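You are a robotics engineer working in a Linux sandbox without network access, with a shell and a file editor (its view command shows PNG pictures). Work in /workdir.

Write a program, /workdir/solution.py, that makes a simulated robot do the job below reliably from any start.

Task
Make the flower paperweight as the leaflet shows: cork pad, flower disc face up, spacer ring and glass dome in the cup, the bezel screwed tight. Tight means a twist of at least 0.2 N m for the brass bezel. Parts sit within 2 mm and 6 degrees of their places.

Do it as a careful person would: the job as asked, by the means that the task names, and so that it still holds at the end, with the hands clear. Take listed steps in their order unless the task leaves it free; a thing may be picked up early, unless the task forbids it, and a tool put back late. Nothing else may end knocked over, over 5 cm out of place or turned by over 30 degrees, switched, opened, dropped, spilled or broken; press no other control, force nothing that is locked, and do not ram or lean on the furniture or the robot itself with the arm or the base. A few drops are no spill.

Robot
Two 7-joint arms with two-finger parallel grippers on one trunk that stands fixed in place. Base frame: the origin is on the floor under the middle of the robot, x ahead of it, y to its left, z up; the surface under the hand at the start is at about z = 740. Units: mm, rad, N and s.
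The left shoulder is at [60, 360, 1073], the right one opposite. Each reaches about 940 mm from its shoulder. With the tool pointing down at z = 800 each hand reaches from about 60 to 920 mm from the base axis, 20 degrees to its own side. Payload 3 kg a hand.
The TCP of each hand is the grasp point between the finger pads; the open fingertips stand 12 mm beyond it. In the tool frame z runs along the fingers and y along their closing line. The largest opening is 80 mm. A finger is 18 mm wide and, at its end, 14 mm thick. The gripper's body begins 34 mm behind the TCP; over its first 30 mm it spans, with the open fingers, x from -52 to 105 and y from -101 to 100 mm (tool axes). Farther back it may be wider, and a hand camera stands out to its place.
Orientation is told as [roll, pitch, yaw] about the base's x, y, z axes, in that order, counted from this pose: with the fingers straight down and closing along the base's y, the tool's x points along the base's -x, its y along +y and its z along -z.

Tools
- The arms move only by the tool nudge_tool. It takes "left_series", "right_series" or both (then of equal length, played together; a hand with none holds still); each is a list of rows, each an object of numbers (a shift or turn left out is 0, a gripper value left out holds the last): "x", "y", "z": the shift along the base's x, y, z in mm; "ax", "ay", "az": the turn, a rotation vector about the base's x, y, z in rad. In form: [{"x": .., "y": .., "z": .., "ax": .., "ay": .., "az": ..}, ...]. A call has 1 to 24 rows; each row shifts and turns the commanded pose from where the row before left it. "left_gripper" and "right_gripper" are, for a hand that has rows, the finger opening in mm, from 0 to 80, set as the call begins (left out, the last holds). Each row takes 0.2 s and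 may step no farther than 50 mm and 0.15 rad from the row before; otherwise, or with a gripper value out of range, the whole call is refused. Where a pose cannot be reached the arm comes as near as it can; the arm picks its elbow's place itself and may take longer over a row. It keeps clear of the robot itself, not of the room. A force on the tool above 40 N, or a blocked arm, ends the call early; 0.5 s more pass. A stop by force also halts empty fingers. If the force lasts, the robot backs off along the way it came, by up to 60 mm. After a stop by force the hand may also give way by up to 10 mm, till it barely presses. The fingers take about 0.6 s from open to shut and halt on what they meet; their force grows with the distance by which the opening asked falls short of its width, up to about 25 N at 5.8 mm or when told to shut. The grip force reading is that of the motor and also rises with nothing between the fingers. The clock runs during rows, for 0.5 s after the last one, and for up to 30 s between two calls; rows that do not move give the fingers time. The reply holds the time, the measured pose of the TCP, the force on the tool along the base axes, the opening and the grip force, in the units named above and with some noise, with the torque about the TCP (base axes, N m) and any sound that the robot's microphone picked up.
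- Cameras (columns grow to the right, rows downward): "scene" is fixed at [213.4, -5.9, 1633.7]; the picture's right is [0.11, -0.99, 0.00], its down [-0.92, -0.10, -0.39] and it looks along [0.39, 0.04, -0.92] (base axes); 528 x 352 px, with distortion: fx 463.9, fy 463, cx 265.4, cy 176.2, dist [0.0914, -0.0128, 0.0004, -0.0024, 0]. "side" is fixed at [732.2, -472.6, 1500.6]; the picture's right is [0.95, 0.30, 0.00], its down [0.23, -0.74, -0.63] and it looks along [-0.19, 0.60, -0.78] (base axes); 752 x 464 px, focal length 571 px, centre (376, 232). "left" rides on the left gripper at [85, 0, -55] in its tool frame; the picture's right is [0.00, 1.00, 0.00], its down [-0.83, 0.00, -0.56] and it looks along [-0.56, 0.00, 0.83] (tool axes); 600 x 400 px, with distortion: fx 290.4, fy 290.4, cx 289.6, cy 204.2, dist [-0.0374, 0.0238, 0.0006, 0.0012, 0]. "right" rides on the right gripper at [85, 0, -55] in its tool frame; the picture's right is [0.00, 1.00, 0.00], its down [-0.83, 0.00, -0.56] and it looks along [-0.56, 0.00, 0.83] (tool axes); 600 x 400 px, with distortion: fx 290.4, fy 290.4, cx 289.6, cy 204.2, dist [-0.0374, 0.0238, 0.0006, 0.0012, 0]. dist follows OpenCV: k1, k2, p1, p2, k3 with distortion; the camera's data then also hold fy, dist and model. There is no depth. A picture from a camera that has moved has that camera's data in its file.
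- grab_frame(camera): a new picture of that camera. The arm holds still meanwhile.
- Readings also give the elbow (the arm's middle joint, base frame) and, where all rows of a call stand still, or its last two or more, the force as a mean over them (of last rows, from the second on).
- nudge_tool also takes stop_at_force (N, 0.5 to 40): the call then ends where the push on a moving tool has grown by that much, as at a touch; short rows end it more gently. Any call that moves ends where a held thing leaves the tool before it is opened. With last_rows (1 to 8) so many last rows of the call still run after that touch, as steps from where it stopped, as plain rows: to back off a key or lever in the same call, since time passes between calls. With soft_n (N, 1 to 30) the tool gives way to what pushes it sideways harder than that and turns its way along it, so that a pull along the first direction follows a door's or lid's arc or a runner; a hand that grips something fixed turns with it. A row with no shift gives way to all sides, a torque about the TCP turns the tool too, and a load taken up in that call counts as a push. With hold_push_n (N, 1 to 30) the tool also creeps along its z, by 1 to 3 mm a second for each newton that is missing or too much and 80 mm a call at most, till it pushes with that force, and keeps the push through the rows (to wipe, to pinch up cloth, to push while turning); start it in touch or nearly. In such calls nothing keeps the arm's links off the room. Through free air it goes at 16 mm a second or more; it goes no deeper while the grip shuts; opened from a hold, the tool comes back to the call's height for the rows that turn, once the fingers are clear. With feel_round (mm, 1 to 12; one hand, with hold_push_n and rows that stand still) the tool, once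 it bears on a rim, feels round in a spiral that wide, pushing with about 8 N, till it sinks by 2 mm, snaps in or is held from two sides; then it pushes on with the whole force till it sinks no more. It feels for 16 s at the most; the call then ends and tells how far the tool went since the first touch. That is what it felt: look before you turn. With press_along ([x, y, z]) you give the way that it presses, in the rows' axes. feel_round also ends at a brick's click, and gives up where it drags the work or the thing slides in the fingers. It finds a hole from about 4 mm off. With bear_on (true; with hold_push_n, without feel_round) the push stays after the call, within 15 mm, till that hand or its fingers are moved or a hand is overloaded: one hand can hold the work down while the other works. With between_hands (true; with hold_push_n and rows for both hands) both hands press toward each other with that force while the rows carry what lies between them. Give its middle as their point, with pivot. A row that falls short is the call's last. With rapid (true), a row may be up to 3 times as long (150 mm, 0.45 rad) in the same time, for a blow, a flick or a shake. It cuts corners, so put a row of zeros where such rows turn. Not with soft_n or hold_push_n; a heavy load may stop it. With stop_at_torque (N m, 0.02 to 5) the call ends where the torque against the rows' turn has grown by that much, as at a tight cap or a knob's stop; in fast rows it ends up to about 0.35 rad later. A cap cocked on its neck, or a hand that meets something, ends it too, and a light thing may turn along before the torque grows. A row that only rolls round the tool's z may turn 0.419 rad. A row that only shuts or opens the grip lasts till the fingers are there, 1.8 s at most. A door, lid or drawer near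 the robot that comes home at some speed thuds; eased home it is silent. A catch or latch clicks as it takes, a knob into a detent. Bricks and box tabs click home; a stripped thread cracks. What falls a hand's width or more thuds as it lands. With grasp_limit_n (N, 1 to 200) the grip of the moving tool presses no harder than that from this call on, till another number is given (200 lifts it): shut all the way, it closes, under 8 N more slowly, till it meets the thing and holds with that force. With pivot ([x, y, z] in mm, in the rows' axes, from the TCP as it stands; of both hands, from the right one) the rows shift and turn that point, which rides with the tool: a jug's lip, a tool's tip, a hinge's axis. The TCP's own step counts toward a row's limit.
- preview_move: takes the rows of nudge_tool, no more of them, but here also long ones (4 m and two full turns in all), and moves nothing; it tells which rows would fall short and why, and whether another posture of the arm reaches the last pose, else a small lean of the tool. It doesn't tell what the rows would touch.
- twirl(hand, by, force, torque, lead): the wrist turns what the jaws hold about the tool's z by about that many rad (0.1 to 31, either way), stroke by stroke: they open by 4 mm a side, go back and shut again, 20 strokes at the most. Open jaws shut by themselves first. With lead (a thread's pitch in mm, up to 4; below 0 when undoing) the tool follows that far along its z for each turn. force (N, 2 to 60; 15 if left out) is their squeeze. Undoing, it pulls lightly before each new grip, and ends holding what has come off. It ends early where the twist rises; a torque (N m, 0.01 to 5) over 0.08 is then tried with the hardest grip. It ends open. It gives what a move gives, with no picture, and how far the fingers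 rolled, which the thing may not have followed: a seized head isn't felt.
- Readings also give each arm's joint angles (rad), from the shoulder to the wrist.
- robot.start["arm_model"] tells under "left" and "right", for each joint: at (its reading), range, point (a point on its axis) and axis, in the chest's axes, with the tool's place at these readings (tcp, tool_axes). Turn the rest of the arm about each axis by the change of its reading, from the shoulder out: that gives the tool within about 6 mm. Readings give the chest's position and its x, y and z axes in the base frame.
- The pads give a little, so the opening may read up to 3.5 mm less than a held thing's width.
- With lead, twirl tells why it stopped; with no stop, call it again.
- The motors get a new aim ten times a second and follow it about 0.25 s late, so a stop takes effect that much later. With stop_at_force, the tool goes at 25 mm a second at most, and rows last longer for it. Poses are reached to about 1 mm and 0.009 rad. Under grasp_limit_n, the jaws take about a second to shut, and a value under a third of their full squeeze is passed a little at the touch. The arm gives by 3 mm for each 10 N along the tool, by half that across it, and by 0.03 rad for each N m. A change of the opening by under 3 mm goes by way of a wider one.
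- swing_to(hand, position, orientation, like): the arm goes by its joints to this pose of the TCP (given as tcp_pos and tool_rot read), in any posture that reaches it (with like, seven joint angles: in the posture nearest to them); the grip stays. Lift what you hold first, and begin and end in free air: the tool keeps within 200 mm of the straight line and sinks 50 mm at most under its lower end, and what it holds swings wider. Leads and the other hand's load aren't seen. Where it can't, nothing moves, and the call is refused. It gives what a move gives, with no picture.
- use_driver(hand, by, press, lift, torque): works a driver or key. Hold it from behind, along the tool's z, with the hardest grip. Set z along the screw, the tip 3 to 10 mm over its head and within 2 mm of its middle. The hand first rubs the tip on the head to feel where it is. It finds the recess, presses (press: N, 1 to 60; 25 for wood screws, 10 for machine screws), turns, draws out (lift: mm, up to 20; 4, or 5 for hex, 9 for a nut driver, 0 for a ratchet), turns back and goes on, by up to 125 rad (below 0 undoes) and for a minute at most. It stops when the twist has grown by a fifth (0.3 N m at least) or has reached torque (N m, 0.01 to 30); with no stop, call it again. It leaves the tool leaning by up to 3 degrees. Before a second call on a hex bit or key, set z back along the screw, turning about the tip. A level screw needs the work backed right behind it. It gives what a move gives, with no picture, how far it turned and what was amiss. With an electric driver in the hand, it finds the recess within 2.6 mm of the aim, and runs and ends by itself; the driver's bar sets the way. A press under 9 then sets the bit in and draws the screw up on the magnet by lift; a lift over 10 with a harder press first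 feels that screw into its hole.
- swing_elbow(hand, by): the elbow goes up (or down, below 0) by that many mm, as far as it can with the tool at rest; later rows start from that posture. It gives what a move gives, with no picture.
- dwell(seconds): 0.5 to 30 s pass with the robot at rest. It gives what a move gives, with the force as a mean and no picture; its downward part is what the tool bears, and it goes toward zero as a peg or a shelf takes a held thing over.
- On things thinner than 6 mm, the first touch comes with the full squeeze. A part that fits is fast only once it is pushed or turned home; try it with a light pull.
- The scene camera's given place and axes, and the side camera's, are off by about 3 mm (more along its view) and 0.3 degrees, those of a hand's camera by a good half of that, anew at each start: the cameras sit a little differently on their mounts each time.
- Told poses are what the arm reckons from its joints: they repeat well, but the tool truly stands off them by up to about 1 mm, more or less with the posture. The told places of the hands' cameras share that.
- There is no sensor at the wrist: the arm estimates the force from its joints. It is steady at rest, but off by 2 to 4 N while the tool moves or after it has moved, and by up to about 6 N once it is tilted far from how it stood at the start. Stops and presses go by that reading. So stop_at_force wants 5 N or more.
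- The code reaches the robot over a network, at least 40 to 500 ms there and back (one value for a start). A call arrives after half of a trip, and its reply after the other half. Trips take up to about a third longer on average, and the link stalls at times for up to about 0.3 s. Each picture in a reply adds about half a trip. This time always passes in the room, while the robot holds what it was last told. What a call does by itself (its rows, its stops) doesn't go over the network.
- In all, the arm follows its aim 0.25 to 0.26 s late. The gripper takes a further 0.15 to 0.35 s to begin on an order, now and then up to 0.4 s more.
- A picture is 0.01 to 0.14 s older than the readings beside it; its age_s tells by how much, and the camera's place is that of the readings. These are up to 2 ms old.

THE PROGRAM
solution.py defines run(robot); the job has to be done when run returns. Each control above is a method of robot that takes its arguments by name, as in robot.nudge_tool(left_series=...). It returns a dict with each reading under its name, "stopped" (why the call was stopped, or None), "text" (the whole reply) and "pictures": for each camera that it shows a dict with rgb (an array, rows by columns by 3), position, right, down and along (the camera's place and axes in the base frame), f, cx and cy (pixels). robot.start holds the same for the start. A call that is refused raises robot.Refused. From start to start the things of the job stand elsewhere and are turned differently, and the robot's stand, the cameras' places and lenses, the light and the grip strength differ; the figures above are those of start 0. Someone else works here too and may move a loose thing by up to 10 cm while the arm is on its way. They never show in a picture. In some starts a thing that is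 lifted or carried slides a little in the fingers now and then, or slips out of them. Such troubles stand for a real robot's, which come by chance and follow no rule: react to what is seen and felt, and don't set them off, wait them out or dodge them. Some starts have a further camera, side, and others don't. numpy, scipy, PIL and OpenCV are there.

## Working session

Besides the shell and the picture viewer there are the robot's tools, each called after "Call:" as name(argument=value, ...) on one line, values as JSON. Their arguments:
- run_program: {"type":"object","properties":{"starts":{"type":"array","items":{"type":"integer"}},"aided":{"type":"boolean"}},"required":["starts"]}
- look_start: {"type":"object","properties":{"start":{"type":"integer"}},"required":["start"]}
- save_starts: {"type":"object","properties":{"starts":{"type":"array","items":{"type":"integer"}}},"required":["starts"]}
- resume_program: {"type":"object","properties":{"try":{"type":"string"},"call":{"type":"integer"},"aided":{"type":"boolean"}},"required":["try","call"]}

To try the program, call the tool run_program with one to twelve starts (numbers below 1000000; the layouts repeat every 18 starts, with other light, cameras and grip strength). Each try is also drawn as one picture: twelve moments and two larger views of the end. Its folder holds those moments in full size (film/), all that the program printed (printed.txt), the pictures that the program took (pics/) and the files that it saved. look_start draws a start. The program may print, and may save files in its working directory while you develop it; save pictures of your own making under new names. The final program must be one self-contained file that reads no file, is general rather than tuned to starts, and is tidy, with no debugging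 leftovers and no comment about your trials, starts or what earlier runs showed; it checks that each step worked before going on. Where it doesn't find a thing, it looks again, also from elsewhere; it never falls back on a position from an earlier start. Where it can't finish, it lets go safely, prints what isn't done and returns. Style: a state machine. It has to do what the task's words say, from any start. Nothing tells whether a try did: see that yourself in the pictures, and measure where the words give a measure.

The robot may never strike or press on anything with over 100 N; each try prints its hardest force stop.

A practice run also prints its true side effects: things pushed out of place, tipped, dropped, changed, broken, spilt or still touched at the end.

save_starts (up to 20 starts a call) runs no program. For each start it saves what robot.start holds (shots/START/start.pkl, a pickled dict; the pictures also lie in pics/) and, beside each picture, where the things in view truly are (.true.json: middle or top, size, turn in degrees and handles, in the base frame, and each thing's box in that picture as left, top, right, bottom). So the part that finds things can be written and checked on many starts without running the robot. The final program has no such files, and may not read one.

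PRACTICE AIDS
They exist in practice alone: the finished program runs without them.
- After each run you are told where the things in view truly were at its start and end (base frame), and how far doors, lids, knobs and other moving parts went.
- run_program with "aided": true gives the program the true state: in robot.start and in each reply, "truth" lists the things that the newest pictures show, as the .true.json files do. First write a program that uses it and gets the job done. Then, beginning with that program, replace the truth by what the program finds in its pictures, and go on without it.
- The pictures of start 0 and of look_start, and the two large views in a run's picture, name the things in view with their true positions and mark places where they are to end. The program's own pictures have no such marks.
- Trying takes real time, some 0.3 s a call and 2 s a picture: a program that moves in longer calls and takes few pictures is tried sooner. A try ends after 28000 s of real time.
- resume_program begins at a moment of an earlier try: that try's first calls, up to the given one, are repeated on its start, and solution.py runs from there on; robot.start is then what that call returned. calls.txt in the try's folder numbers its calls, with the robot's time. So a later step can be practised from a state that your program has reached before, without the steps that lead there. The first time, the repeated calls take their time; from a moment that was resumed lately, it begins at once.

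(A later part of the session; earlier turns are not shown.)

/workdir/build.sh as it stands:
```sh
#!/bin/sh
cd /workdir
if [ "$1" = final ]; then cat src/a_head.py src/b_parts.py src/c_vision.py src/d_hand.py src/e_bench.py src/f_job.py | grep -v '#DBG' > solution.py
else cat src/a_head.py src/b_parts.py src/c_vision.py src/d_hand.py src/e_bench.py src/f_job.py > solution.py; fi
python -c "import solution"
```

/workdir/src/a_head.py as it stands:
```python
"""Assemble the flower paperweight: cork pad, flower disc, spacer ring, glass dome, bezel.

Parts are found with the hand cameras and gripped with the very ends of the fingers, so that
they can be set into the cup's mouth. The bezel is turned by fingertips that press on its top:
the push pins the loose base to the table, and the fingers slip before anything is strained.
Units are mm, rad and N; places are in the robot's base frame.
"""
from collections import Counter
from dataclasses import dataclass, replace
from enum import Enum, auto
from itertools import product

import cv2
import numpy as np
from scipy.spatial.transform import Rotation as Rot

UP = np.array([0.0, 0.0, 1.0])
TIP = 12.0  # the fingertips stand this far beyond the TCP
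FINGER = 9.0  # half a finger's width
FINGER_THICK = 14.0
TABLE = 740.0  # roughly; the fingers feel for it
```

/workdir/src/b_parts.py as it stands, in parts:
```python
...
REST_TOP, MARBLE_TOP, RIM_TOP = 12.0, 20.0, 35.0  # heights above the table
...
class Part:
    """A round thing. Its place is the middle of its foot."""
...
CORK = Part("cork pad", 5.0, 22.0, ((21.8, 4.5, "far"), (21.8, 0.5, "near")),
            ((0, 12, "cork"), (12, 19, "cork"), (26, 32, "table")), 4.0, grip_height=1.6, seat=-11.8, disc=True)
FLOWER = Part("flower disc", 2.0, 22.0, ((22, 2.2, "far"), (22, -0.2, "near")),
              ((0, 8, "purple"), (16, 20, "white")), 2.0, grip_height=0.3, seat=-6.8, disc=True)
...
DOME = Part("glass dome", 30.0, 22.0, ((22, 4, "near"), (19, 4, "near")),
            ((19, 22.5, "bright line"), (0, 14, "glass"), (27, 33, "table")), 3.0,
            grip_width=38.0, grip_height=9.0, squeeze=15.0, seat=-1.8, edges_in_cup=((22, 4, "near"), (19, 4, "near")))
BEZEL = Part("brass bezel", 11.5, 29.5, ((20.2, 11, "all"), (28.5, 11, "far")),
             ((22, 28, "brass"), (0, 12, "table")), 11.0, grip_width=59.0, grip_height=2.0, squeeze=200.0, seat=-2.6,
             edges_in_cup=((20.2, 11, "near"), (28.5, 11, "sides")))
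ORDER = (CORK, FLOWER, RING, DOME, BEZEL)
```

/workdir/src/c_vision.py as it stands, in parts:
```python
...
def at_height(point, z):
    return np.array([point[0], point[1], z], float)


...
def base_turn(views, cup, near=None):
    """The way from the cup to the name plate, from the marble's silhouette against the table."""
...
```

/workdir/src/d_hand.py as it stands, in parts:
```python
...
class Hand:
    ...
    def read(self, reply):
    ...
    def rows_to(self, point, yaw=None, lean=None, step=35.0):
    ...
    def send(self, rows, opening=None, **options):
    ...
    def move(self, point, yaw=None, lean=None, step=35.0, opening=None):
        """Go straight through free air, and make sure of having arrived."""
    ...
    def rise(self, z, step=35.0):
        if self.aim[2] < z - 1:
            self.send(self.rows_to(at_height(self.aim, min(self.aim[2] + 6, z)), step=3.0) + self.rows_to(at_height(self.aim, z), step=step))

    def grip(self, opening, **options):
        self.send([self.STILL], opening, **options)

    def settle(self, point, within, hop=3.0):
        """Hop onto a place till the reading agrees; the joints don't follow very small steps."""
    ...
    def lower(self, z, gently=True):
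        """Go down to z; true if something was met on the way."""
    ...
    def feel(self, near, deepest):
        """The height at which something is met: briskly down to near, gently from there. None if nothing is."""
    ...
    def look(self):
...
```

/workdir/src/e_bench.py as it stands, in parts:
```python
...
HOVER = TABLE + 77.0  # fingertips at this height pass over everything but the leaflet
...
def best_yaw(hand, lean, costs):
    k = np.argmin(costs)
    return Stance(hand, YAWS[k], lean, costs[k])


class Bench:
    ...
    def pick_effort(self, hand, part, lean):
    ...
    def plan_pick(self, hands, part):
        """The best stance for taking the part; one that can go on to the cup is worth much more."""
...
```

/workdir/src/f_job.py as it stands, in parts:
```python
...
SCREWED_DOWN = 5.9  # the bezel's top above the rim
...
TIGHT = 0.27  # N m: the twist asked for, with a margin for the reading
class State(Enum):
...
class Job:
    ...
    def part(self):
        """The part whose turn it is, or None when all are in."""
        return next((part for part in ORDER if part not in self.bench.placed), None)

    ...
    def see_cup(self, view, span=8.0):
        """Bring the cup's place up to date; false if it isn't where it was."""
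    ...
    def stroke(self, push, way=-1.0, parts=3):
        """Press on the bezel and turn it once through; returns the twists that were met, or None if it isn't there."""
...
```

```bash
cd /workdir && cat > ed.py <<'E'
def sub(f,*pairs):
    p=f'/workdir/src/{f}.py'; s=open(p).read()
    for a,b in zip(pairs[::2],pairs[1::2]):
        assert s.count(a)==1,(s.count(a),a)
        s=s.replace(a,b)
    open(p,'w').write(s)
E
python - <<'E'
from ed import sub
sub('b_parts','''DOME = Part("glass dome", 30.0, 22.0, ((22, 4, "near"), (19, 4, "near")),''','''DOME = Part("glass dome", 30.0, 22.0, ((22, 0, "near"), (22, 4, "near"), (19, 4, "near")),''',
'''grip_height=9.0, squeeze=15.0, seat=-1.8, edges_in_cup=((22, 4, "near"), (19, 4, "near")))''','''grip_height=6.0, squeeze=200.0, seat=-1.8)''',
'grip_height=0.3','grip_height=0.5','grip_height=0.8','grip_height=1.0','grip_height=1.6','grip_height=1.8')
sub('d_hand','''        for slack in (1.0, 2.0, 3.0):
''','''        for _ in range(2):
''','off < 1.5 * slack and turned < 0.013 * slack','off < 3.5 and turned < 0.03',
'''    def feel(self, near, deepest):
        """The height at which something is met: briskly down to near, gently from there. None if nothing is."""
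        if self.aim[2] > near + 1 and self.lower(near, gently=False):
            self.send(self.rows_to(self.aim + 4 * UP))
            deepest = self.aim[2] - 10
        if not self.lower(deepest):
            return None
        self.send(self.rows_to(self.aim + 1.2 * UP) + [self.STILL] * 2)
''','''    def feel(self, expected, beyond=9.0):
        """The height at which something is met, gently over the last stretch; None if nothing is."""
        if self.aim[2] > expected + 6 and self.lower(expected + 4, gently=False):
            self.send(self.rows_to(self.aim + 4 * UP))
            expected, beyond = self.aim[2] - 4, 9.0
        if not self.lower(expected - beyond):
            return None
''')
sub('e_bench','''    def plan_pick(self, hands, part):
        """The best stance for taking the part; one that can go on to the cup is worth much more."""''','''    def plan_pick(self, hands, part, at_work=None):
        """The best stance for taking the part; one that can go on to the cup is worth much more."""''',
'''            stances.append(best_yaw(hand, lean, self.pick_effort(hand, part, lean) + np.minimum(onward, 12.0)))''',
'''            cost = self.pick_effort(hand, part, lean) + np.minimum(onward, 12.0) + 1.5 * (hand is not at_work)
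            stances.append(best_yaw(hand, lean, cost))''')
sub('f_job','hand.feel(TABLE + RIM_TOP, TABLE - 3)','hand.feel(TABLE)',
'''        bench.cup = pose.place
''','''        bench.cup = at_height(pose.place, bench.cup[2]) if BEZEL in bench.placed else pose.place
''',
'''        plans = [bench.plan_pick(self.hands, part) for part in ORDER if part in bench.poses]
        if plans[0] is None:''','''        plans = [bench.plan_pick(self.hands, self.part, self.hand)]
        plans += [bench.plan_pick(self.hands, part) for part in bench.poses if part is not self.part]
        if plans[0] is None:''',
'hand.feel(height + bench.lid + 5, height + bench.lid - 5)','hand.feel(height + bench.lid)',
'stance = bench.plan_pick(self.hands, part)\n','stance = bench.plan_pick(self.hands, part, hand)\n',
'felt = hand.feel(foot + 4, foot - 2)','felt = hand.feel(foot, beyond=2.0)',
'''            felt = hand.feel(floor + 4, floor - 4)
''','''            felt = hand.feel(floor)
''',
'''clear = DOME.seat + DOME.height + 3 if part is BEZEL else 4.0''','''clear = DOME.seat + DOME.height + 3 if part is BEZEL else 2.5''',
'hand.feel(expected + 5, expected - 4)','hand.feel(expected)',
'hand.feel(TABLE + part.grip_height + 6, TABLE - 3)','hand.feel(TABLE + part.grip_height, beyond=part.grip_height + 9)',
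'''        if part.disc:
            self.see_cup(view, span=4.0)
        seat = bench.cup + part.seat * UP
        if part in (CORK, FLOWER):
            hand.move(at_height(seat, HOVER), opening=0.0)
            top = seat[2] + part.height
            felt = hand.feel(top + 4, top - 4)
            hand.rise(HOVER)
            hand.grip(64.0)
            above = -np.inf if felt is None else felt - top
        else:
''','''        if part.disc:
            self.see_cup(view, span=4.0)
        seat = bench.cup + part.seat * UP
        if not part.edges_in_cup:
            hand.move(at_height(seat, HOVER), opening=0.0)
            felt = hand.feel(seat[2] + part.height)
            hand.rise(HOVER)
            above = -np.inf if felt is None else felt - seat[2] - part.height
        else:
''',
'''        if abs(above) < 1.2:
            return self.accept(view, above)''','''        if abs(above) < (2.5 if part is BEZEL else 1.2):
            return self.accept(view)''',
'def accept(self, view, above):','def accept(self, view):','part.seat + part.height + above','part.seat + part.height',
'''            rim = bench.cup[2]
            self.see_cup(self.hand.look(), span=2.5)
            bench.cup[2] = rim
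''','''            self.see_cup(self.hand.look(), span=2.5)
''',
'''        hand.settle(top + 2.5 * UP, (0.5, 0.5, 1.0))
        rest = hand.force
        felt = hand.feel(top[2] + 3, top[2] - 4)
''','''        hand.send(hand.rows_to(top + 2.0 * UP) + [hand.STILL] * 3)
        rest = hand.force
        felt = hand.feel(top[2])
''',
'''        if self.bench.lid > SCREWED_DOWN + 1.2:
            return State.UNDO if len(self.lids) > 4 else State.SCREW
        print(f"Twist on the bezel: {np.mean(twists):.2f} N m.")
        return State.DONE if np.mean(twists) > TIGHT else State.TIGHTEN
''','''        if np.mean(twists) < TIGHT:
            return State.TIGHTEN
        if self.bench.lid > SCREWED_DOWN + 1.2:
            return State.UNDO
        print(f"The bezel is down on its seat and withstands a twist of {np.mean(twists):.2f} N m.")
        return State.DONE
''',
'State.SCREW: 40, State.UNDO: 2}','State.SCREW: 40, State.TIGHTEN: 12, State.UNDO: 2}',
'''    def stroke(self, push, way=-1.0, parts=3):''','''    def stroke(self, push, way=-1.0, parts=2):''')
sub('e_bench','''        self.cup, self.turn = cup.place, base_turn(views, cup.place)
''','''        self.cup = cup.place if self.cup is None else at_height(cup.place, self.cup[2])
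        self.turn = base_turn(views, cup.place)
''')
E
./build.sh
```

```text
(no output)
```

Call:
run_program(starts=[1,4,6,10,11,14])

```text
start 1: the program ran to its end; ended at 692 s after 363 calls; force stops 1, the hardest at 40 N; side effects: none; picture: runs/018_start1/film.png
truly, at the start (base frame, mm): marble base middle [686.0, -65.0, 757.0], turned 175.0 degrees; cork pad middle [660.0, 58.0, 754.0], turned -111.0 degrees; flower disc middle [590.0, 85.0, 753.0], turned -111.0 degrees; spacer ring middle [730.0, 32.0, 753.0], turned -111.0 degrees; glass dome middle [564.0, -88.0, 755.0], turned 74.0 degrees; brass bezel middle [605.0, -230.0, 746.0], turned 56.0 degrees; letter t block middle [680.0, -370.0, 752.0], turned -93.0 degrees; letter n block middle [610.0, -435.0, 752.0], turned -92.0 degrees; disc rest middle [660.0, 58.0, 746.0], turned -111.0 degrees; letter h block middle [685.0, -435.0, 752.0], turned -86.0 degrees; fern block middle [756.0, -405.0, 752.0], turned -88.0 degrees
truly, at the end (base frame, mm): marble base middle [689.0, -61.0, 757.0], turned 174.0 degrees; cork pad middle [713.0, -64.0, 765.0], turned -112.0 degrees; flower disc middle [714.0, -63.0, 769.0], turned 173.0 degrees; spacer ring middle [713.0, -64.0, 772.0], turned -112.0 degrees; glass dome middle [714.0, -63.0, 788.0], turned 73.0 degrees; brass bezel middle [713.0, -63.0, 775.0], turned 55.0 degrees; letter n block middle [610.0, -435.0, 752.0], turned -92.0 degrees; letter h block middle [685.0, -435.0, 752.0], turned -86.0 degrees; letter t block middle [680.0, -370.0, 752.0], turned -93.0 degrees; type chase middle [700.0, -580.0, 747.0], turned -90.0 degrees; fern block middle [756.0, -405.0, 752.0], turned -88.0 degrees
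[-0.01 -0.02] [-1.3 -1.4 15.4] base 174.7
SCREW None right
   see cup 0.86 [711.5 -67.6 775.5] 0.0
   felt [711.92 -67.11 783.5 ] [0.2 0.8 1.1]
   lid 7.71 twists [-0.04 -0.09] [ 1.8 -3.5 12.3] base 175.0
SCREW None right
   see cup 0.91 [711.6 -67.6 775.4] 0.0
   felt [712.43 -67.29 783.2 ] [0.3 0.1 0.9]
   lid 7.41 twists [-0.04 -0.12] [-2.2 -3.  14.2] base 175.8
SCREW None right
   see cup 0.88 [711.7 -67.3 775.2] 0.0
   felt [712.39 -66.32 783.  ] [ 0.4 -0.1  1. ]
   lid 7.21 twists [-0.06 -0.11] [-2.3 -2.1 14.4] base 176.0
SCREW None right
   see cup 0.9 [712.1 -67.2 775. ] 0.0
   felt [712.89 -66.52 782.5 ] [ 0.  -0.9  0.5]
   lid 6.71 twists [-0.07 -0.08] [-1.5 -1.7 12.2] base 176.0
SCREW None right
   see cup 0.9 [712.  -67.2 775.4] 0.0
   felt [713.16 -66.68 782.1 ] [-0.6 -0.1  0.7]
   lid 6.31 twists [-0.02 -0.07] [-1.1 -3.4 13.1] base 175.8
TIGHTEN None right
   see cup 0.9 [712.2 -67.2 775.3] 0.0
   felt [713.5 -65.9 781.6] [-1.   1.   0.4]
   lid 5.81 twists [-0.02 -0.04 -0.02  0.01  0.02 -0.05 -0.07 -0.02] [-1.9 -1.7 31.7] base 175.5
TIGHTEN None right
   see cup 0.9 [712.7 -66.4 775.3] 0.0
   felt [714.2 -65.3 781.3] [ 0.7 -0.4  0.7]
   lid 5.51 twists [-0.03  0.1   0.16  0.27  0.33  0.16  0.19  0.2 ] [ 1.7 -2.7 34.1] base 176.2
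TIGHTEN None right
   see cup 0.88 [712.9 -65.9 775.2] 0.0
   felt [714.71 -64.73 781.2 ] [1.9 0.1 0.2]
   lid 5.41 twists [0.27 0.27 0.16 0.25 0.22 0.25 0.19 0.18] [ 0.2 -3.7 32.7] base 176.2
TIGHTEN None right
   see cup 0.9 [713.1 -65.7 775.9] 0.0
   felt [714.87 -64.69 781.2 ] [ 0.7 -1.1  3.1]
   lid 5.41 twists [0.19 0.26 0.07 0.19 0.2  0.22 0.14 0.21] [ 2.  -2.5 32.6] base 175.5
TIGHTEN None right
   see cup 0.9 [713.3 -64.8 775.6] 0.0
   felt [715.11 -63.28 781.  ] [ 1.6 -0.9  1.4]
Stopped in TIGHTEN: stopped in row 3 (right hand): the force on the tool passed its limit at 40 N (the readings are from after the stop); the commanded pose is now the measured one
RECOVER None right
SURVEY None right
   cup [713. -66. 775.] 0.131 leaflet 802.0
SCREW None right
   see cup 0.85 [714.  -64.9 776.3] 0.0
   felt [714.05 -64.63 781.3 ] [-0.6  0.3  1.5]
   lid 5.51 twists [-0.09 -0.06] [ 3.2 -2.  13.2] base 174.5
TIGHTEN None right
   see cup 0.9 [713.9 -64.5 775.4] 0.0
   felt [712.81 -63.58 781.2 ] [ 0.7 -0.8  1.4]
   lid 5.41 twists [0.26 0.32 0.26 0.29 0.29 0.3  0.29 0.26] [ 1.9 -2.3 31.3] base 175.2
The bezel is down on its seat and withstands a twist of 0.28 N m.
The paperweight is assembled and its bezel is tight.

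start 4: the program ran to its end; ended at 495 s after 285 calls; force stops 0; side effects: none; picture: runs/018_start4/film.png
truly, at the start (base frame, mm): marble base middle [788.0, -12.0, 757.0], turned -33.0 degrees; cork pad middle [757.0, 136.0, 754.0], turned -89.0 degrees; flower disc middle [682.0, 134.0, 753.0], turned -89.0 degrees; spacer ring middle [832.0, 137.0, 753.0], turned -89.0 degrees; glass dome middle [801.0, -251.0, 755.0], turned 62.0 degrees; brass bezel middle [687.0, -216.0, 746.0], turned 35.0 degrees; disc rest middle [757.0, 136.0, 746.0], turned -89.0 degrees; letter n block middle [710.0, -385.0, 752.0], turned -92.0 degrees
truly, at the end (base frame, mm): marble base middle [788.0, -12.0, 757.0], turned -33.0 degrees; cork pad middle [768.0, 0.0, 765.0], turned -109.0 degrees; flower disc middle [769.0, 0.0, 769.0], turned -33.0 degrees; spacer ring middle [768.0, 1.0, 772.0], turned -101.0 degrees; glass dome middle [767.0, 1.0, 788.0], turned 75.0 degrees; brass bezel middle [756.0, -3.0, 786.0], turned 49.0 degrees; letter n block middle [710.0, -385.0, 752.0], turned -92.0 degrees; letter h block middle [785.0, -385.0, 752.0], turned -86.0 degrees; letter t block middle [780.0, -320.0, 752.0], turned -93.0 degrees; type chase middle [800.0, -530.0, 747.0], turned -90.0 degrees
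 0.24 [765.5  -1.8 818.7] 0.0
   see cup 0.54 [769.1   1.3 775.5] 0.0
SURVEY brass bezel right
   see brass bezel 0.51 [ 558.3 -277.9  814.7] 0.0
   cup [762.   7. 775.] 0.019 leaflet 904.0
   cup [770.  -2. 775.] 0.037 leaflet 904.0
PLACE brass bezel right
   see brass bezel 0.41 [766.   -1.5 817.8] 0.0
   see cup 0.47 [768.4   1.4 775.5] 0.0
SURVEY brass bezel right
   see brass bezel 0.53 [ 558.3 -278.1  814.4] 0.0
   cup [772.  -1. 775.] 0.03 leaflet 904.0
   cup [772.  -1. 775.] 0.046 leaflet 904.0
PLACE brass bezel right
Stopped in PLACE: the brass bezel is not in the fingers
RECOVER brass bezel right
CHECK brass bezel right
   see brass bezel 0.37 [ 7.676e+02 -1.000e-01  7.729e+02] 0.0
   above seat -inf
   see brass bezel 0.43 [762.2  -1.7 772.1] 0.0
SURVEY brass bezel right
   cup [768.   3. 775.] 0.054 leaflet 902.0
   brass bezel [752.  50. 775.] 0.019
   cup [768.   1. 775.] 0.047 leaflet 902.0
   brass bezel [704.   7. 775.] 0.019
   cup [768.   1. 775.] 0.047 leaflet 902.0
   brass bezel [704.   7. 775.] 0.019
CHOOSE brass bezel right
PICK brass bezel right
   see brass bezel 0.28 [697.    3.4 777.5] 0.0
   see brass bezel 0.32 [701.2  -1.7 770.3] 0.0
SURVEY brass bezel right
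   cup [764.  -0. 775.] 0.033 leaflet 902.0
   brass bezel [752.  50. 775.] 0.022
   cup [763.  -1. 775.] 0.028 leaflet 902.0
   cup [763.  -1. 775.] 0.028 leaflet 902.0
   brass bezel [752.  50. 775.] 0.02
CHOOSE brass bezel right
PICK brass bezel right
   see brass bezel 0.35 [741.6  41.3 773.5] 0.0
   see brass bezel 0.36 [740.3  50.3 774.1] 0.0
SURVEY brass bezel left
   cup [770.   1. 775.] 0.041 leaflet 902.0
   brass bezel [754.  50. 775.] 0.02
   cup [767.  -0. 775.] 0.039 leaflet 902.0
   brass bezel [725. -26. 752.] 0.017
   cup [767.  -0. 775.] 0.039 leaflet 902.0
   brass bezel [757.  47. 775.] 0.018
CHOOSE brass bezel left
PICK brass bezel left
   see brass bezel 0.25 [748.4  47.1 775.1] 0.0
   see brass bezel 0.35 [749.2  36.8 772. ] 0.0
SURVEY brass bezel left
   cup [770.   1. 775.] 0.039 leaflet 902.0
   brass bezel [757.  52. 775.] 0.021
   cup [767.   0. 775.] 0.039 leaflet 902.0
   brass bezel [ 862. -492.  752.] 0.022
   cup [767.   0. 775.] 0.039 leaflet 902.0
   brass bezel [ 862. -492.  752.] 0.022
CHOOSE brass bezel left
PICK brass bezel left
   see brass bezel 0.23 [ 856.4 -497.1  754.7] 0.0
   see brass bezel 0.39 [ 851.4 -489.8  757. ] 0.0
Not finished, as the step SURVEY keeps failing: the brass bezel is not in place, the bezel is not tight.

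start 6: the program ran to its end; ended at 599 s after 289 calls; force stops 0; side effects: none; picture: runs/018_start6/film.png
truly, at the start (base frame, mm): marble base middle [640.0, -26.0, 757.0], turned 53.0 degrees; cork pad middle [603.0, 225.0, 754.0], turned -103.0 degrees; flower disc middle [530.0, 243.0, 753.0], turned -103.0 degrees; spacer ring middle [675.0, 208.0, 753.0], turned -103.0 degrees; glass dome middle [527.0, 113.0, 755.0], turned -100.0 degrees; brass bezel middle [514.0, -54.0, 746.0], turned 132.0 degrees; letter t block middle [630.0, -270.0, 752.0], turned -93.0 degrees; fern block middle [706.0, -305.0, 752.0], turned -88.0 degrees; letter h block middle [635.0, -335.0, 752.0], turned -86.0 degrees; letter n block middle [560.0, -335.0, 752.0], turned -92.0 degrees; disc rest middle [603.0, 225.0, 746.0], turned -103.0 degrees; leaflet middle [850.0, 43.0, 873.0], turned -90.0 degrees; type chase middle [650.0, -480.0, 747.0], turned -90.0 degrees; leaflet middle [847.0, -480.0, 873.0], turned -90.0 degrees
truly, at the end (base frame, mm): marble base middle [642.0, -24.0, 757.0], turned 52.0 degrees; cork pad middle [627.0, -43.0, 765.0], turned -104.0 degrees; flower disc middle [628.0, -44.0, 769.0], turned 52.0 degrees; spacer ring middle [627.0, -44.0, 772.0], turned -115.0 degrees; glass dome middle [627.0, -43.0, 788.0], turned -102.0 degrees; brass bezel middle [627.0, -43.0, 775.0], turned 131.0 degrees; letter n block middle [560.0, -335.0, 752.0], turned -92.0 degrees; type chase middle [650.0, -480.0, 747.0], turned -90.0 degrees; letter h block middle [635.0, -335.0, 752.0], turned -86.0 degrees; letter t block middle [630.0, -270.0, 752.0], turned -93.0 degrees; disc rest middle [603.0, 225.0, 746.0], turned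 -103.0 degrees; fern block middle [706.0, -305.0, 752.0], turned -88.0 degrees; daisy block middle [706.0, -645.0, 752.0], turned -88.0 degrees; leaflet middle [847.0, -480.0, 873.0], turned -90.0 degrees
05 -0.   ]
   felt [626.36 -46.27 774.7 ] [ 1.4 -1.   0. ]
   above expected 0.56
CHECK brass bezel left
   see brass bezel 0.89 [626.3 -45.9 772.3] 0.0
   above seat -0.04
SCREW None left
   see cup 0.89 [626.6 -45.8 774.5] 0.0
   felt [626.3 -45.3 784.2] [ 0.7 -1.4  0.1]
   lid 9.28 twists [-0.05  0.05] [-4.2 -0.3 15.1] base 53.5
SCREW None left
   see cup 0.9 [626.5 -45.9 774. ] 0.0
   felt [626.36 -44.39 783.9 ] [ 1.6  0.2 -0.2]
   lid 8.98 twists [-0.04 -0.11] [-2.6 -2.6 13.7] base 53.2
SCREW None left
   see cup 0.87 [626.7 -45.8 774. ] 0.0
   felt [626.92 -44.44 783.6 ] [ 1.4 -0.2 -0.9]
   lid 8.68 twists [-0.01 -0.13] [-2.5 -0.4 15.7] base 53.2
SCREW None left
   see cup 0.88 [626.7 -46.1 774. ] 0.0
   felt [626.78 -45.04 783.2 ] [1.2 0.7 0.1]
   lid 8.28 twists [ 0.01 -0.09] [-2.  -3.4 13.9] base 53.2
SCREW None left
   see cup 0.9 [627.  -45.9 773.9] 0.0
   felt [627.12 -45.34 783.  ] [ 0.2  0.3 -0.6]
   lid 8.08 twists [-0.07 -0.17] [-3.6 -0.6 17. ] base 53.2
SCREW None left
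   see cup 0.88 [627.  -46.1 773.6] 0.0
   felt [627.05 -45.84 782.4 ] [ 1.1 -0.6 -0.2]
   lid 7.48 twists [-0.1 -0.1] [-4.8 -1.1 14.5] base 53.5
SCREW None left
   see cup 0.86 [627.1 -45.8 774.4] 0.0
   felt [627.78 -45.96 782.3 ] [-0.2 -0.6  0.2]
   lid 7.38 twists [-0.06  0.02] [-5.5 -0.7 16.5] base 53.2
SCREW None left
   see cup 0.88 [627.7 -45.9 773.7] 0.0
   felt [627.95 -45.59 782.  ] [ 0.1 -1.1  0.1]
   lid 7.08 twists [-0.16 -0.1 ] [-5.3 -1.8 14.9] base 53.5
SCREW None left
   see cup 0.88 [627.7 -46.1 773.8] 0.0
   felt [628.52 -45.06 781.6 ] [ 1.1  0.9 -0.1]
   lid 6.68 twists [0.08 0.1 ] [-2.6 -5.  13.6] base 53.5
SCREW None left
   see cup 0.85 [628.  -45.9 774.1] 0.0
   felt [628.2 -45.3 781.1] [ 0.8 -0.5 -1. ]
   lid 6.18 twists [0.05 0.11] [-1.9 -8.  12.7] base 53.5
TIGHTEN None left
   see cup 0.83 [627.5 -45.8 774.5] 0.0
   felt [628.22 -45.7  781.2 ] [ 0.8 -0.5 -0.1]
   lid 6.28 twists [0.2  0.34 0.24 0.2  0.21 0.1  0.27 0.26] [  2.2 -10.6  31.7] base 53.2
TIGHTEN None left
   see cup 0.81 [627.9 -45.3 774.6] 0.0
   felt [628.74 -46.05 781.3 ] [ 0.8 -1.   1.5]
   lid 6.38 twists [0.27 0.12 0.24 0.16 0.31 0.34 0.34 0.19] [ 1.6 -8.8 30.6] base 52.7
TIGHTEN None left
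   see cup 0.79 [628.1 -44.8 774.5] 0.0
   felt [628.83 -45.47 781.3 ] [-0.2  0.  -0.1]
   lid 6.38 twists [0.33 0.17 0.21 0.33 0.26 0.31 0.36 0.22] [ 1.8 -9.7 31.2] base 52.2
The bezel is down on its seat and withstands a twist of 0.27 N m.
The paperweight is assembled and its bezel is tight.

start 10: the program ran to its end; ended at 491 s after 252 calls; force stops 0; side effects: none; picture: runs/018_start10/film.png
truly, at the start (base frame, mm): marble base middle [773.0, -24.0, 757.0], turned -93.0 degrees; cork pad middle [705.0, 193.0, 754.0], turned -74.0 degrees; flower disc middle [633.0, 172.0, 753.0], turned -74.0 degrees; spacer ring middle [777.0, 214.0, 753.0], turned -74.0 degrees; glass dome middle [629.0, 48.0, 755.0], turned -71.0 degrees; brass bezel middle [745.0, -141.0, 746.0], turned 66.0 degrees; disc rest middle [705.0, 193.0, 746.0], turned -74.0 degrees; letter n block middle [660.0, -385.0, 752.0], turned -92.0 degrees; letter t block middle [730.0, -320.0, 752.0], turned -93.0 degrees; letter h block middle [735.0, -385.0, 752.0], turned -86.0 degrees; fern block middle [806.0, -355.0, 752.0], turned -88.0 degrees
truly, at the end (base frame, mm): marble base middle [774.0, -24.0, 757.0], turned -94.0 degrees; flower disc middle [776.0, -1.0, 769.0], turned -93.0 degrees; spacer ring middle [775.0, 0.0, 772.0], turned -113.0 degrees; glass dome middle [775.0, 0.0, 788.0], turned -72.0 degrees; brass bezel middle [775.0, 0.0, 775.0], turned 70.0 degrees; letter n block middle [660.0, -385.0, 752.0], turned -92.0 degrees; letter h block middle [735.0, -385.0, 752.0], turned -86.0 degrees; letter t block middle [730.0, -320.0, 752.0], turned -93.0 degrees; type chase middle [750.0, -530.0, 747.0], turned -90.0 degrees; disc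 rest middle [708.0, 193.0, 746.0], turned -74.0 degrees; fern block middle [806.0, -355.0, 752.0], turned -88.0 degrees
el left
PICK brass bezel left
   see brass bezel 1.0 [ 745.7 -139.   739.9] 0.0
   stance 0.31 0.18 5.0 614
   felt [ 745.7  -138.73  740.29] [ 0.5 -0.5 -0.1]
   settle 0 [-0.31  0.13 -0.2 ] [ 0.004 -0.001 -0.002]
   grip 58.1
PLACE brass bezel right
   see brass bezel 0.9 [7.731e+02 1.000e-01 8.155e+02] 0.0
   see cup 0.79 [773.1   1.4 775.4] 0.0
   offset [ 1.26 -0.78  1.41] base -92.5 leaf -125.2
   settle 0 [-0.22  0.06 -0.08] [ 0.006 -0.005 -0.003]
   felt [7.7390e+02 3.9000e-01 7.7479e+02] [-0.9 -0.9  1.3]
   above expected 0.62
CHECK brass bezel right
   see brass bezel 0.86 [773.2   1.4 773.2] 0.0
   above seat 0.45
SCREW None right
   see cup 0.87 [774.   -0.9 776.6] 0.0
   felt [772.85  -1.44 784.38] [-1.  -0.4  2.1]
   lid 9.02 twists [-0.05  0.02] [-1.5  0.7 13. ] base -92.2
SCREW None left
   see cup 0.89 [ 7.754e+02 -5.000e-01  7.750e+02] 0.0
   felt [774.2   -1.53 784.09] [-1.5  0.3  0.1]
   lid 8.73 twists [0.08 0.  ] [-2.5 -3.3 14. ] base -93.2
SCREW None left
   see cup 0.88 [775.7  -0.8 774.5] 0.0
   felt [774.03  -1.05 783.58] [-0.1 -0.1  0.7]
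   lid 8.21 twists [0.05 0.04] [-3.  -0.4 14.1] base -93.5
SCREW None left
   see cup 0.87 [776.1  -0.9 775.1] 0.0
   felt [775.21  -1.73 783.49] [-2.2  0.3  1. ]
   lid 8.13 twists [-0.01  0.1 ] [-5.3  0.  14.7] base -93.2
SCREW None left
   see cup 0.79 [ 7.762e+02 -7.000e-01  7.746e+02] 0.0
   felt [775.38  -1.93 782.89] [-1.1 -1.   0.1]
   lid 7.52 twists [-0.07 -0.01] [-7.9  0.  16.4] base -93.5
SCREW None left
   see cup 0.76 [ 7.764e+02 -7.000e-01  7.749e+02] 0.0
   felt [774.87  -1.33 782.59] [-0.3  0.   0.5]
   lid 7.22 twists [ 0.04 -0.08] [-5.2 -0.2 14. ] base -93.5
SCREW None left
   see cup 0.59 [775.7  -1.5 775.5] 0.0
   felt [774.82  -1.75 782.18] [-0.8  0.4  0.4]
   lid 6.81 twists [-0.06  0.04] [-3.6 -2.1 13.5] base -93.5
SCREW None left
   see cup 0.8 [ 7.766e+02 -7.000e-01  7.749e+02] 0.0
   felt [774.95  -1.36 782.18] [-2.  -0.6  0.2]
   lid 6.82 twists [-0.13  0.07] [-1.9 -0.7 13.9] base -93.5
SCREW None left
   see cup 0.88 [776.7  -0.8 774.7] 0.0
   felt [775.09  -1.76 781.49] [-0.9  0.1  1.8]
   lid 6.12 twists [0.09 0.18] [ 0.4 -5.4 11.8] base -93.5
TIGHTEN None left
   see cup 0.85 [ 7.768e+02 -6.000e-01  7.750e+02] 0.0
   felt [775.08  -0.94 781.29] [-0.5 -0.3  0.8]
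   lid 5.92 twists [0.2  0.19 0.25 0.33 0.37 0.28 0.31 0.39] [ 3.3 -9.2 30.9] base -93.8
The bezel is down on its seat and withstands a twist of 0.29 N m.
The paperweight is assembled and its bezel is tight.

start 11: the program ran to its end; ended at 642 s after 298 calls; force stops 0; side effects: none; picture: runs/018_start11/film.png
truly, at the start (base frame, mm): marble base middle [718.0, -118.0, 757.0], turned -144.0 degrees; cork pad middle [712.0, 200.0, 754.0], turned -76.0 degrees; flower disc middle [639.0, 182.0, 753.0], turned -76.0 degrees; spacer ring middle [785.0, 218.0, 753.0], turned -76.0 degrees; glass dome middle [729.0, 13.0, 755.0], turned -114.0 degrees; brass bezel middle [629.0, 77.0, 746.0], turned 137.0 degrees; letter n block middle [660.0, -335.0, 752.0], turned -92.0 degrees; letter t block middle [730.0, -270.0, 752.0], turned -93.0 degrees; letter h block middle [735.0, -335.0, 752.0], turned -86.0 degrees; disc rest middle [712.0, 200.0, 746.0], turned -76.0 degrees; fern block middle [806.0, -305.0, 752.0], turned -88.0 degrees; type chase middle [750.0, -480.0, 747.0], turned -90.0 degrees
truly, at the end (base frame, mm): marble base middle [720.0, -115.0, 757.0], turned -145.0 degrees; cork pad middle [741.0, -101.0, 765.0], turned -121.0 degrees; flower disc middle [741.0, -101.0, 769.0], turned -147.0 degrees; spacer ring middle [740.0, -101.0, 772.0], turned -115.0 degrees; glass dome middle [740.0, -102.0, 788.0], turned -121.0 degrees; brass bezel middle [740.0, -101.0, 775.0], turned 137.0 degrees; letter n block middle [660.0, -335.0, 752.0], turned -92.0 degrees; type chase middle [750.0, -480.0, 747.0], turned -90.0 degrees; letter h block middle [735.0, -335.0, 752.0], turned -86.0 degrees; letter t block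 middle [730.0, -270.0, 752.0], turned -93.0 degrees; disc rest middle [712.0, 200.0, 746.0], turned -76.0 degrees
above expected 0.32
CHECK brass bezel right
   see brass bezel 0.88 [ 736.8 -104.   773.3] 0.0
   above seat 0.6
SCREW None right
   see cup 0.82 [ 736.6 -104.   776.3] 0.0
   felt [ 737.09 -103.27  785.7 ] [-0.6 -1.7  0.7]
   lid 10.37 twists [0.02 0.01] [ 2.2 -2.6  9.9] base -144.2
SCREW None right
   see cup 0.84 [ 737.  -103.7  773.9] 0.0
   felt [ 737.8  -102.87  785.1 ] [-1.8  1.1  0.6]
   lid 9.77 twists [0.06 0.03] [ 1.6 -5.1 11.6] base -144.5
SCREW None right
   see cup 0.87 [ 737.2 -103.6  774.1] 0.0
   felt [ 737.66 -102.39  784.5 ] [-0.8 -2.   0.2]
   lid 9.17 twists [-0.09 -0.04] [ 2.1 -2.1 12. ] base -144.5
SCREW None right
   see cup 0.88 [ 737.2 -103.5  774.3] 0.0
   felt [ 737.58 -102.39  784.5 ] [ 0.5 -3.9  0.5]
   lid 9.17 twists [-0.11  0.04] [ 0.1 -2.2 13.5] base -144.5
SCREW None right
   see cup 0.83 [ 737.1 -103.5  774.1] 0.0
   felt [ 737.61 -102.28  784.  ] [ 0.  -1.8  1. ]
   lid 8.67 twists [0.04 0.03] [-1.8 -1.7 12. ] base -144.5
SCREW None right
   see cup 0.84 [ 737.2 -103.3  774.1] 0.0
   felt [ 737.98 -102.38  783.8 ] [-1.  -1.6  0.3]
   lid 8.47 twists [0.08 0.05] [ 1.7 -2.4  8.8] base -144.5
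SCREW None right
   see cup 0.82 [ 737.3 -103.3  773.8] 0.0
   felt [ 737.71 -101.68  783.3 ] [-0.3 -1.3 -1.8]
   lid 7.97 twists [-0.09  0.07] [ 0.5 -2.  15.6] base -144.5
SCREW None right
   see cup 0.82 [ 737.6 -103.   774.1] 0.0
   felt [ 737.35 -101.71  782.8 ] [-1.3 -1.8 -0.2]
   lid 7.47 twists [ 0.04 -0.08] [ 0.9 -2.8 14.2] base -144.2
SCREW None right
   see cup 0.84 [ 737.8 -102.7  774.1] 0.0
   felt [ 737.69 -101.47  782.5 ] [-0.2 -2.3 -0.3]
   lid 7.17 twists [-0.02  0.12] [ 2.9 -5.7 13. ] base -144.5
SCREW None right
   see cup 0.86 [ 737.9 -102.7  774.5] 0.0
   felt [ 737.98 -101.76  782.6 ] [ 0.  -0.8  2.3]
   lid 7.27 twists [0.02 0.16] [-1.4 -2.3  9.9] base -144.5
SCREW None right
   see cup 0.86 [ 738.  -102.4  774.4] 0.0
   felt [ 737.87 -101.68  782.4 ] [-0.5 -1.8  2.2]
   lid 7.07 twists [0.19 0.06] [ 1.7 -3.  11.4] base -144.8
SCREW None right
   see cup 0.9 [ 738.1 -102.2  774.7] 0.0
   felt [ 738.49 -101.17  782.4 ] [-0.4 -0.8  2.4]
   lid 7.07 twists [0.03 0.1 ] [ 1.2 -4.8 11.5] base -145.0
TIGHTEN None right
   see cup 0.84 [ 738.3 -102.1  774.6] 0.0
   felt [ 738.46 -101.14  782.4 ] [ 1.5 -1.4  2. ]
   lid 7.07 twists [0.29 0.37 0.24 0.2  0.39 0.17 0.3  0.45] [-13.8  -1.8  32. ] base -145.0
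The bezel is down on its seat and withstands a twist of 0.30 N m.
The paperweight is assembled and its bezel is tight.

start 14: the program ran to its end; ended at 312 s after 148 calls; force stops 0; side effects: none; picture: runs/018_start14/film.png
truly, at the start (base frame, mm): marble base middle [757.0, -105.0, 757.0], turned -62.0 degrees; cork pad middle [769.0, 71.0, 754.0], turned -73.0 degrees; flower disc middle [697.0, 49.0, 753.0], turned -73.0 degrees; spacer ring middle [840.0, 93.0, 753.0], turned -73.0 degrees; glass dome middle [710.0, -251.0, 755.0], turned -34.0 degrees; brass bezel middle [640.0, -125.0, 746.0], turned 45.0 degrees; disc rest middle [769.0, 71.0, 746.0], turned -73.0 degrees; letter n block middle [710.0, -435.0, 752.0], turned -92.0 degrees; leaflet middle [994.0, -40.0, 873.0], turned -90.0 degrees; letter t block middle [780.0, -370.0, 752.0], turned -93.0 degrees; letter h block middle [785.0, -435.0, 752.0], turned -86.0 degrees
truly, at the end (base frame, mm): marble base middle [834.0, -161.0, 757.0], turned -62.0 degrees; cork pad middle [823.0, -139.0, 765.0], turned -73.0 degrees; flower disc middle [822.0, -139.0, 769.0], turned -60.0 degrees; spacer ring middle [822.0, -139.0, 772.0], turned -106.0 degrees; glass dome middle [710.0, -251.0, 755.0], turned -34.0 degrees; brass bezel middle [640.0, -125.0, 746.0], turned 45.0 degrees; letter n block middle [710.0, -435.0, 752.0], turned -92.0 degrees; letter h block middle [785.0, -435.0, 752.0], turned -86.0 degrees; letter t block middle [780.0, -370.0, 752.0], turned -93.0 degrees
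er disc 0.92 [698.   48.2 753.1] 0.0
   stance 0.31 0.1 3.8 662
   felt [697.69  48.76 740.36] [-2.5  1.2  4.6]
   settle 0 [-0.43  0.47 -0.1 ] [ 0.    -0.001 -0.002]
   grip 43.0
PLACE flower disc right
   see flower disc 0.88 [ 823.8 -141.3  817.6] 0.0
   see cup 1.0 [ 823.3 -140.7  775.8] 0.0
   offset [-0.26  1.08 -0.24] base -61.8 leaf -63.7
   settle 0 [0.16 0.29 0.04] [-0.002 -0.002 -0.005]
   felt [ 823.37 -138.69  775.46] [-2.1 -0.1  2.5]
   above expected -0.36
CHECK flower disc right
   see cup 0.99 [ 823.  -140.8  775.6] 0.0
   felt [ 823.28 -140.21  770.66] [-1.2 -0.2  0.5]
   above seat -0.16
   leaf off 0.7
CHOOSE spacer ring right
PICK spacer ring right
   see spacer ring 0.93 [839.6  91.2 754.3] 0.0
   stance 0.22 0.34 17.6 696
   felt [838.21  92.18 740.28] [0.2 0.5 1.6]
   settle 1 [-0.13  0.49 -0.09] [ 0.002 -0.001 -0.004]
   grip 42.6
PLACE spacer ring left
SET_ASIDE spacer ring left
   see spacer ring 0.95 [759.9 -72.  819.1] 0.0
   felt [758.76 -69.5  740.17] [ 2.5 -0.3  2.3]
CHOOSE spacer ring left
PICK spacer ring left
   see spacer ring 0.95 [762.2 -72.3 740.3] 0.0
   stance 0.31 0.1 3.6 666
   felt [761.73 -71.46 740.46] [-2.2  0.9  3.2]
   settle 2 [-0.13  0.08 -0.1 ] [-0.003  0.003 -0.004]
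   grip 42.8
PLACE spacer ring right
   see spacer ring 0.98 [ 824.2 -139.8  816.4] 0.0
   see cup 1.0 [ 823.1 -140.9  775.6] 0.0
   offset [-1.28  0.45  1.48] base -61.5 leaf -109.2
   settle 3 [ 0.05  0.24 -0.21] [-0.001  0.004 -0.003]
   felt [ 821.93 -140.46  775.46] [-0.1  0.3  4.9]
   above expected -0.13
CHECK spacer ring right
   see cup 1.0 [ 823.4 -140.6  775.1] 0.0
   see spacer ring 0.6 [ 821.1 -141.3  774.8] 0.0
   above seat -inf
   see spacer ring 0.61 [ 823.4 -140.4  770.8] 0.0
SURVEY spacer ring right
   cup [ 823. -142.  775.] 0.076 leaflet 904.0
   spacer ring [ 836. -140.  760.] 0.057
   glass dome [ 711. -251.  740.] 0.278
   brass bezel [ 641. -127.  740.] 0.778
CHECK spacer ring right
   see cup 1.0 [ 823.5 -140.6  775.4] 0.0
   see spacer ring 0.59 [ 821.  -141.3  775.3] 0.0
   above seat -inf
   see spacer ring 0.56 [ 823.4 -140.5  771.1] 0.0
SURVEY spacer ring right
   cup [ 823. -141.  775.] 0.074 leaflet 904.0
   spacer ring [ 822. -141.  775.] 0.069
   glass dome [ 711. -251.  740.] 0.273
   brass bezel [ 641. -127.  740.] 0.771
CHECK spacer ring right
Not finished, as no hand reaches the cup: the spacer ring is not in place, the glass dome is not in place, the brass bezel is not in place, the bezel is not tight.
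```

```bash
cd /workdir && wc -l src/*.py && cat build.sh ed.py && cat src/a_head.py src/b_parts.py
```

```text
   22 src/a_head.py
   41 src/b_parts.py
  125 src/c_vis0.py
  334 src/c_vision.py
  161 src/d_hand.py
  201 src/e_bench.py
  479 src/f_job.py
 1363 total
#!/bin/sh
cd /workdir
if [ "$1" = final ]; then cat src/a_head.py src/b_parts.py src/c_vision.py src/d_hand.py src/e_bench.py src/f_job.py | grep -v '#DBG' > solution.py
else cat src/a_head.py src/b_parts.py src/c_vision.py src/d_hand.py src/e_bench.py src/f_job.py > solution.py; fi
python -c "import solution"
def sub(f,*pairs):
    p=f'/workdir/src/{f}.py'; s=open(p).read()
    for a,b in zip(pairs[::2],pairs[1::2]):
        assert s.count(a)==1,(s.count(a),a)
        s=s.replace(a,b)
    open(p,'w').write(s)
"""Assemble the flower paperweight: cork pad, flower disc, spacer ring, glass dome, bezel.

Parts are found with the hand cameras and gripped with the very ends of the fingers, so that
they can be set into the cup's mouth. The bezel is turned by fingertips that press on its top:
the push pins the loose base to the table, and the fingers slip before anything is strained.
Units are mm, rad and N; places are in the robot's base frame.
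"""
from collections import Counter
from dataclasses import dataclass, replace
from enum import Enum, auto
from itertools import product

import cv2
import numpy as np
from scipy.spatial.transform import Rotation as Rot

UP = np.array([0.0, 0.0, 1.0])
TIP = 12.0  # the fingertips stand this far beyond the TCP
FINGER = 9.0  # half a finger's width
FINGER_THICK = 14.0
TABLE = 740.0  # roughly; the fingers feel for it

# ---------------------------------------------------------------- the kit

REST_TOP, MARBLE_TOP, RIM_TOP = 12.0, 20.0, 35.0  # heights above the table
MARBLE = (-36.0, 84.0, 30.0)  # the base's two ends and half its width, from the cup's axis
LEAF = np.radians(-129.0)  # the leaflet's view from above: the leaf's way, from the name plate's


@dataclass(frozen=True)
class Part:
    """A round thing. Its place is the middle of its foot."""

    name: str
    height: float
    radius: float
    edges: tuple  # circles that show: radius, height, and which half
    colours: tuple  # bands seen from above: inner radius, outer radius, tint
    colours_at: float  # the height of those bands
    grip_width: float = 44.0
    grip_height: float = 0.0  # of the fingertips above the foot
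    squeeze: float = 12.0
    seat: float = 0.0  # of the foot above the cup's rim, once it is set down there
    disc: bool = False
    edges_in_cup: tuple = ()  # the circles that still show there


CUP = Part("cup", 0.0, 26.0, ((22.55, 0, "all"), (25.85, 0, "far")), ((22, 26, "brass"), (31, 48, "marble")), 0.0)
CORK = Part("cork pad", 5.0, 22.0, ((21.8, 4.5, "far"), (21.8, 0.5, "near")),
            ((0, 12, "cork"), (12, 19, "cork"), (26, 32, "table")), 4.0, grip_height=1.8, seat=-11.8, disc=True)
FLOWER = Part("flower disc", 2.0, 22.0, ((22, 2.2, "far"), (22, -0.2, "near")),
              ((0, 8, "purple"), (16, 20, "white")), 2.0, grip_height=0.5, seat=-6.8, disc=True)
RING = Part("spacer ring", 3.0, 22.0, ((22, 3, "far"), (22, 0, "near"), (18.9, 3, "near"), (18.9, 0, "far")),
            ((19.5, 21.5, "dark line"), (19.5, 21.5, "grey")), 2.0, grip_height=1.0, seat=-4.8, disc=True,
            edges_in_cup=((22, 3, "far"), (18.9, 3, "near"), (18.9, 0, "far")))
DOME = Part("glass dome", 30.0, 22.0, ((22, 0, "near"), (22, 4, "near"), (19, 4, "near")),
            ((19, 22.5, "bright line"), (0, 14, "glass"), (27, 33, "table")), 3.0,
            grip_width=38.0, grip_height=6.0, squeeze=200.0, seat=-1.8)
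BEZEL = Part("brass bezel", 11.5, 29.5, ((20.2, 11, "all"), (28.5, 11, "far")),
             ((22, 28, "brass"), (0, 12, "table")), 11.0, grip_width=59.0, grip_height=2.0, squeeze=200.0, seat=-2.6,
             edges_in_cup=((20.2, 11, "near"), (28.5, 11, "sides")))
ORDER = (CORK, FLOWER, RING, DOME, BEZEL)
```

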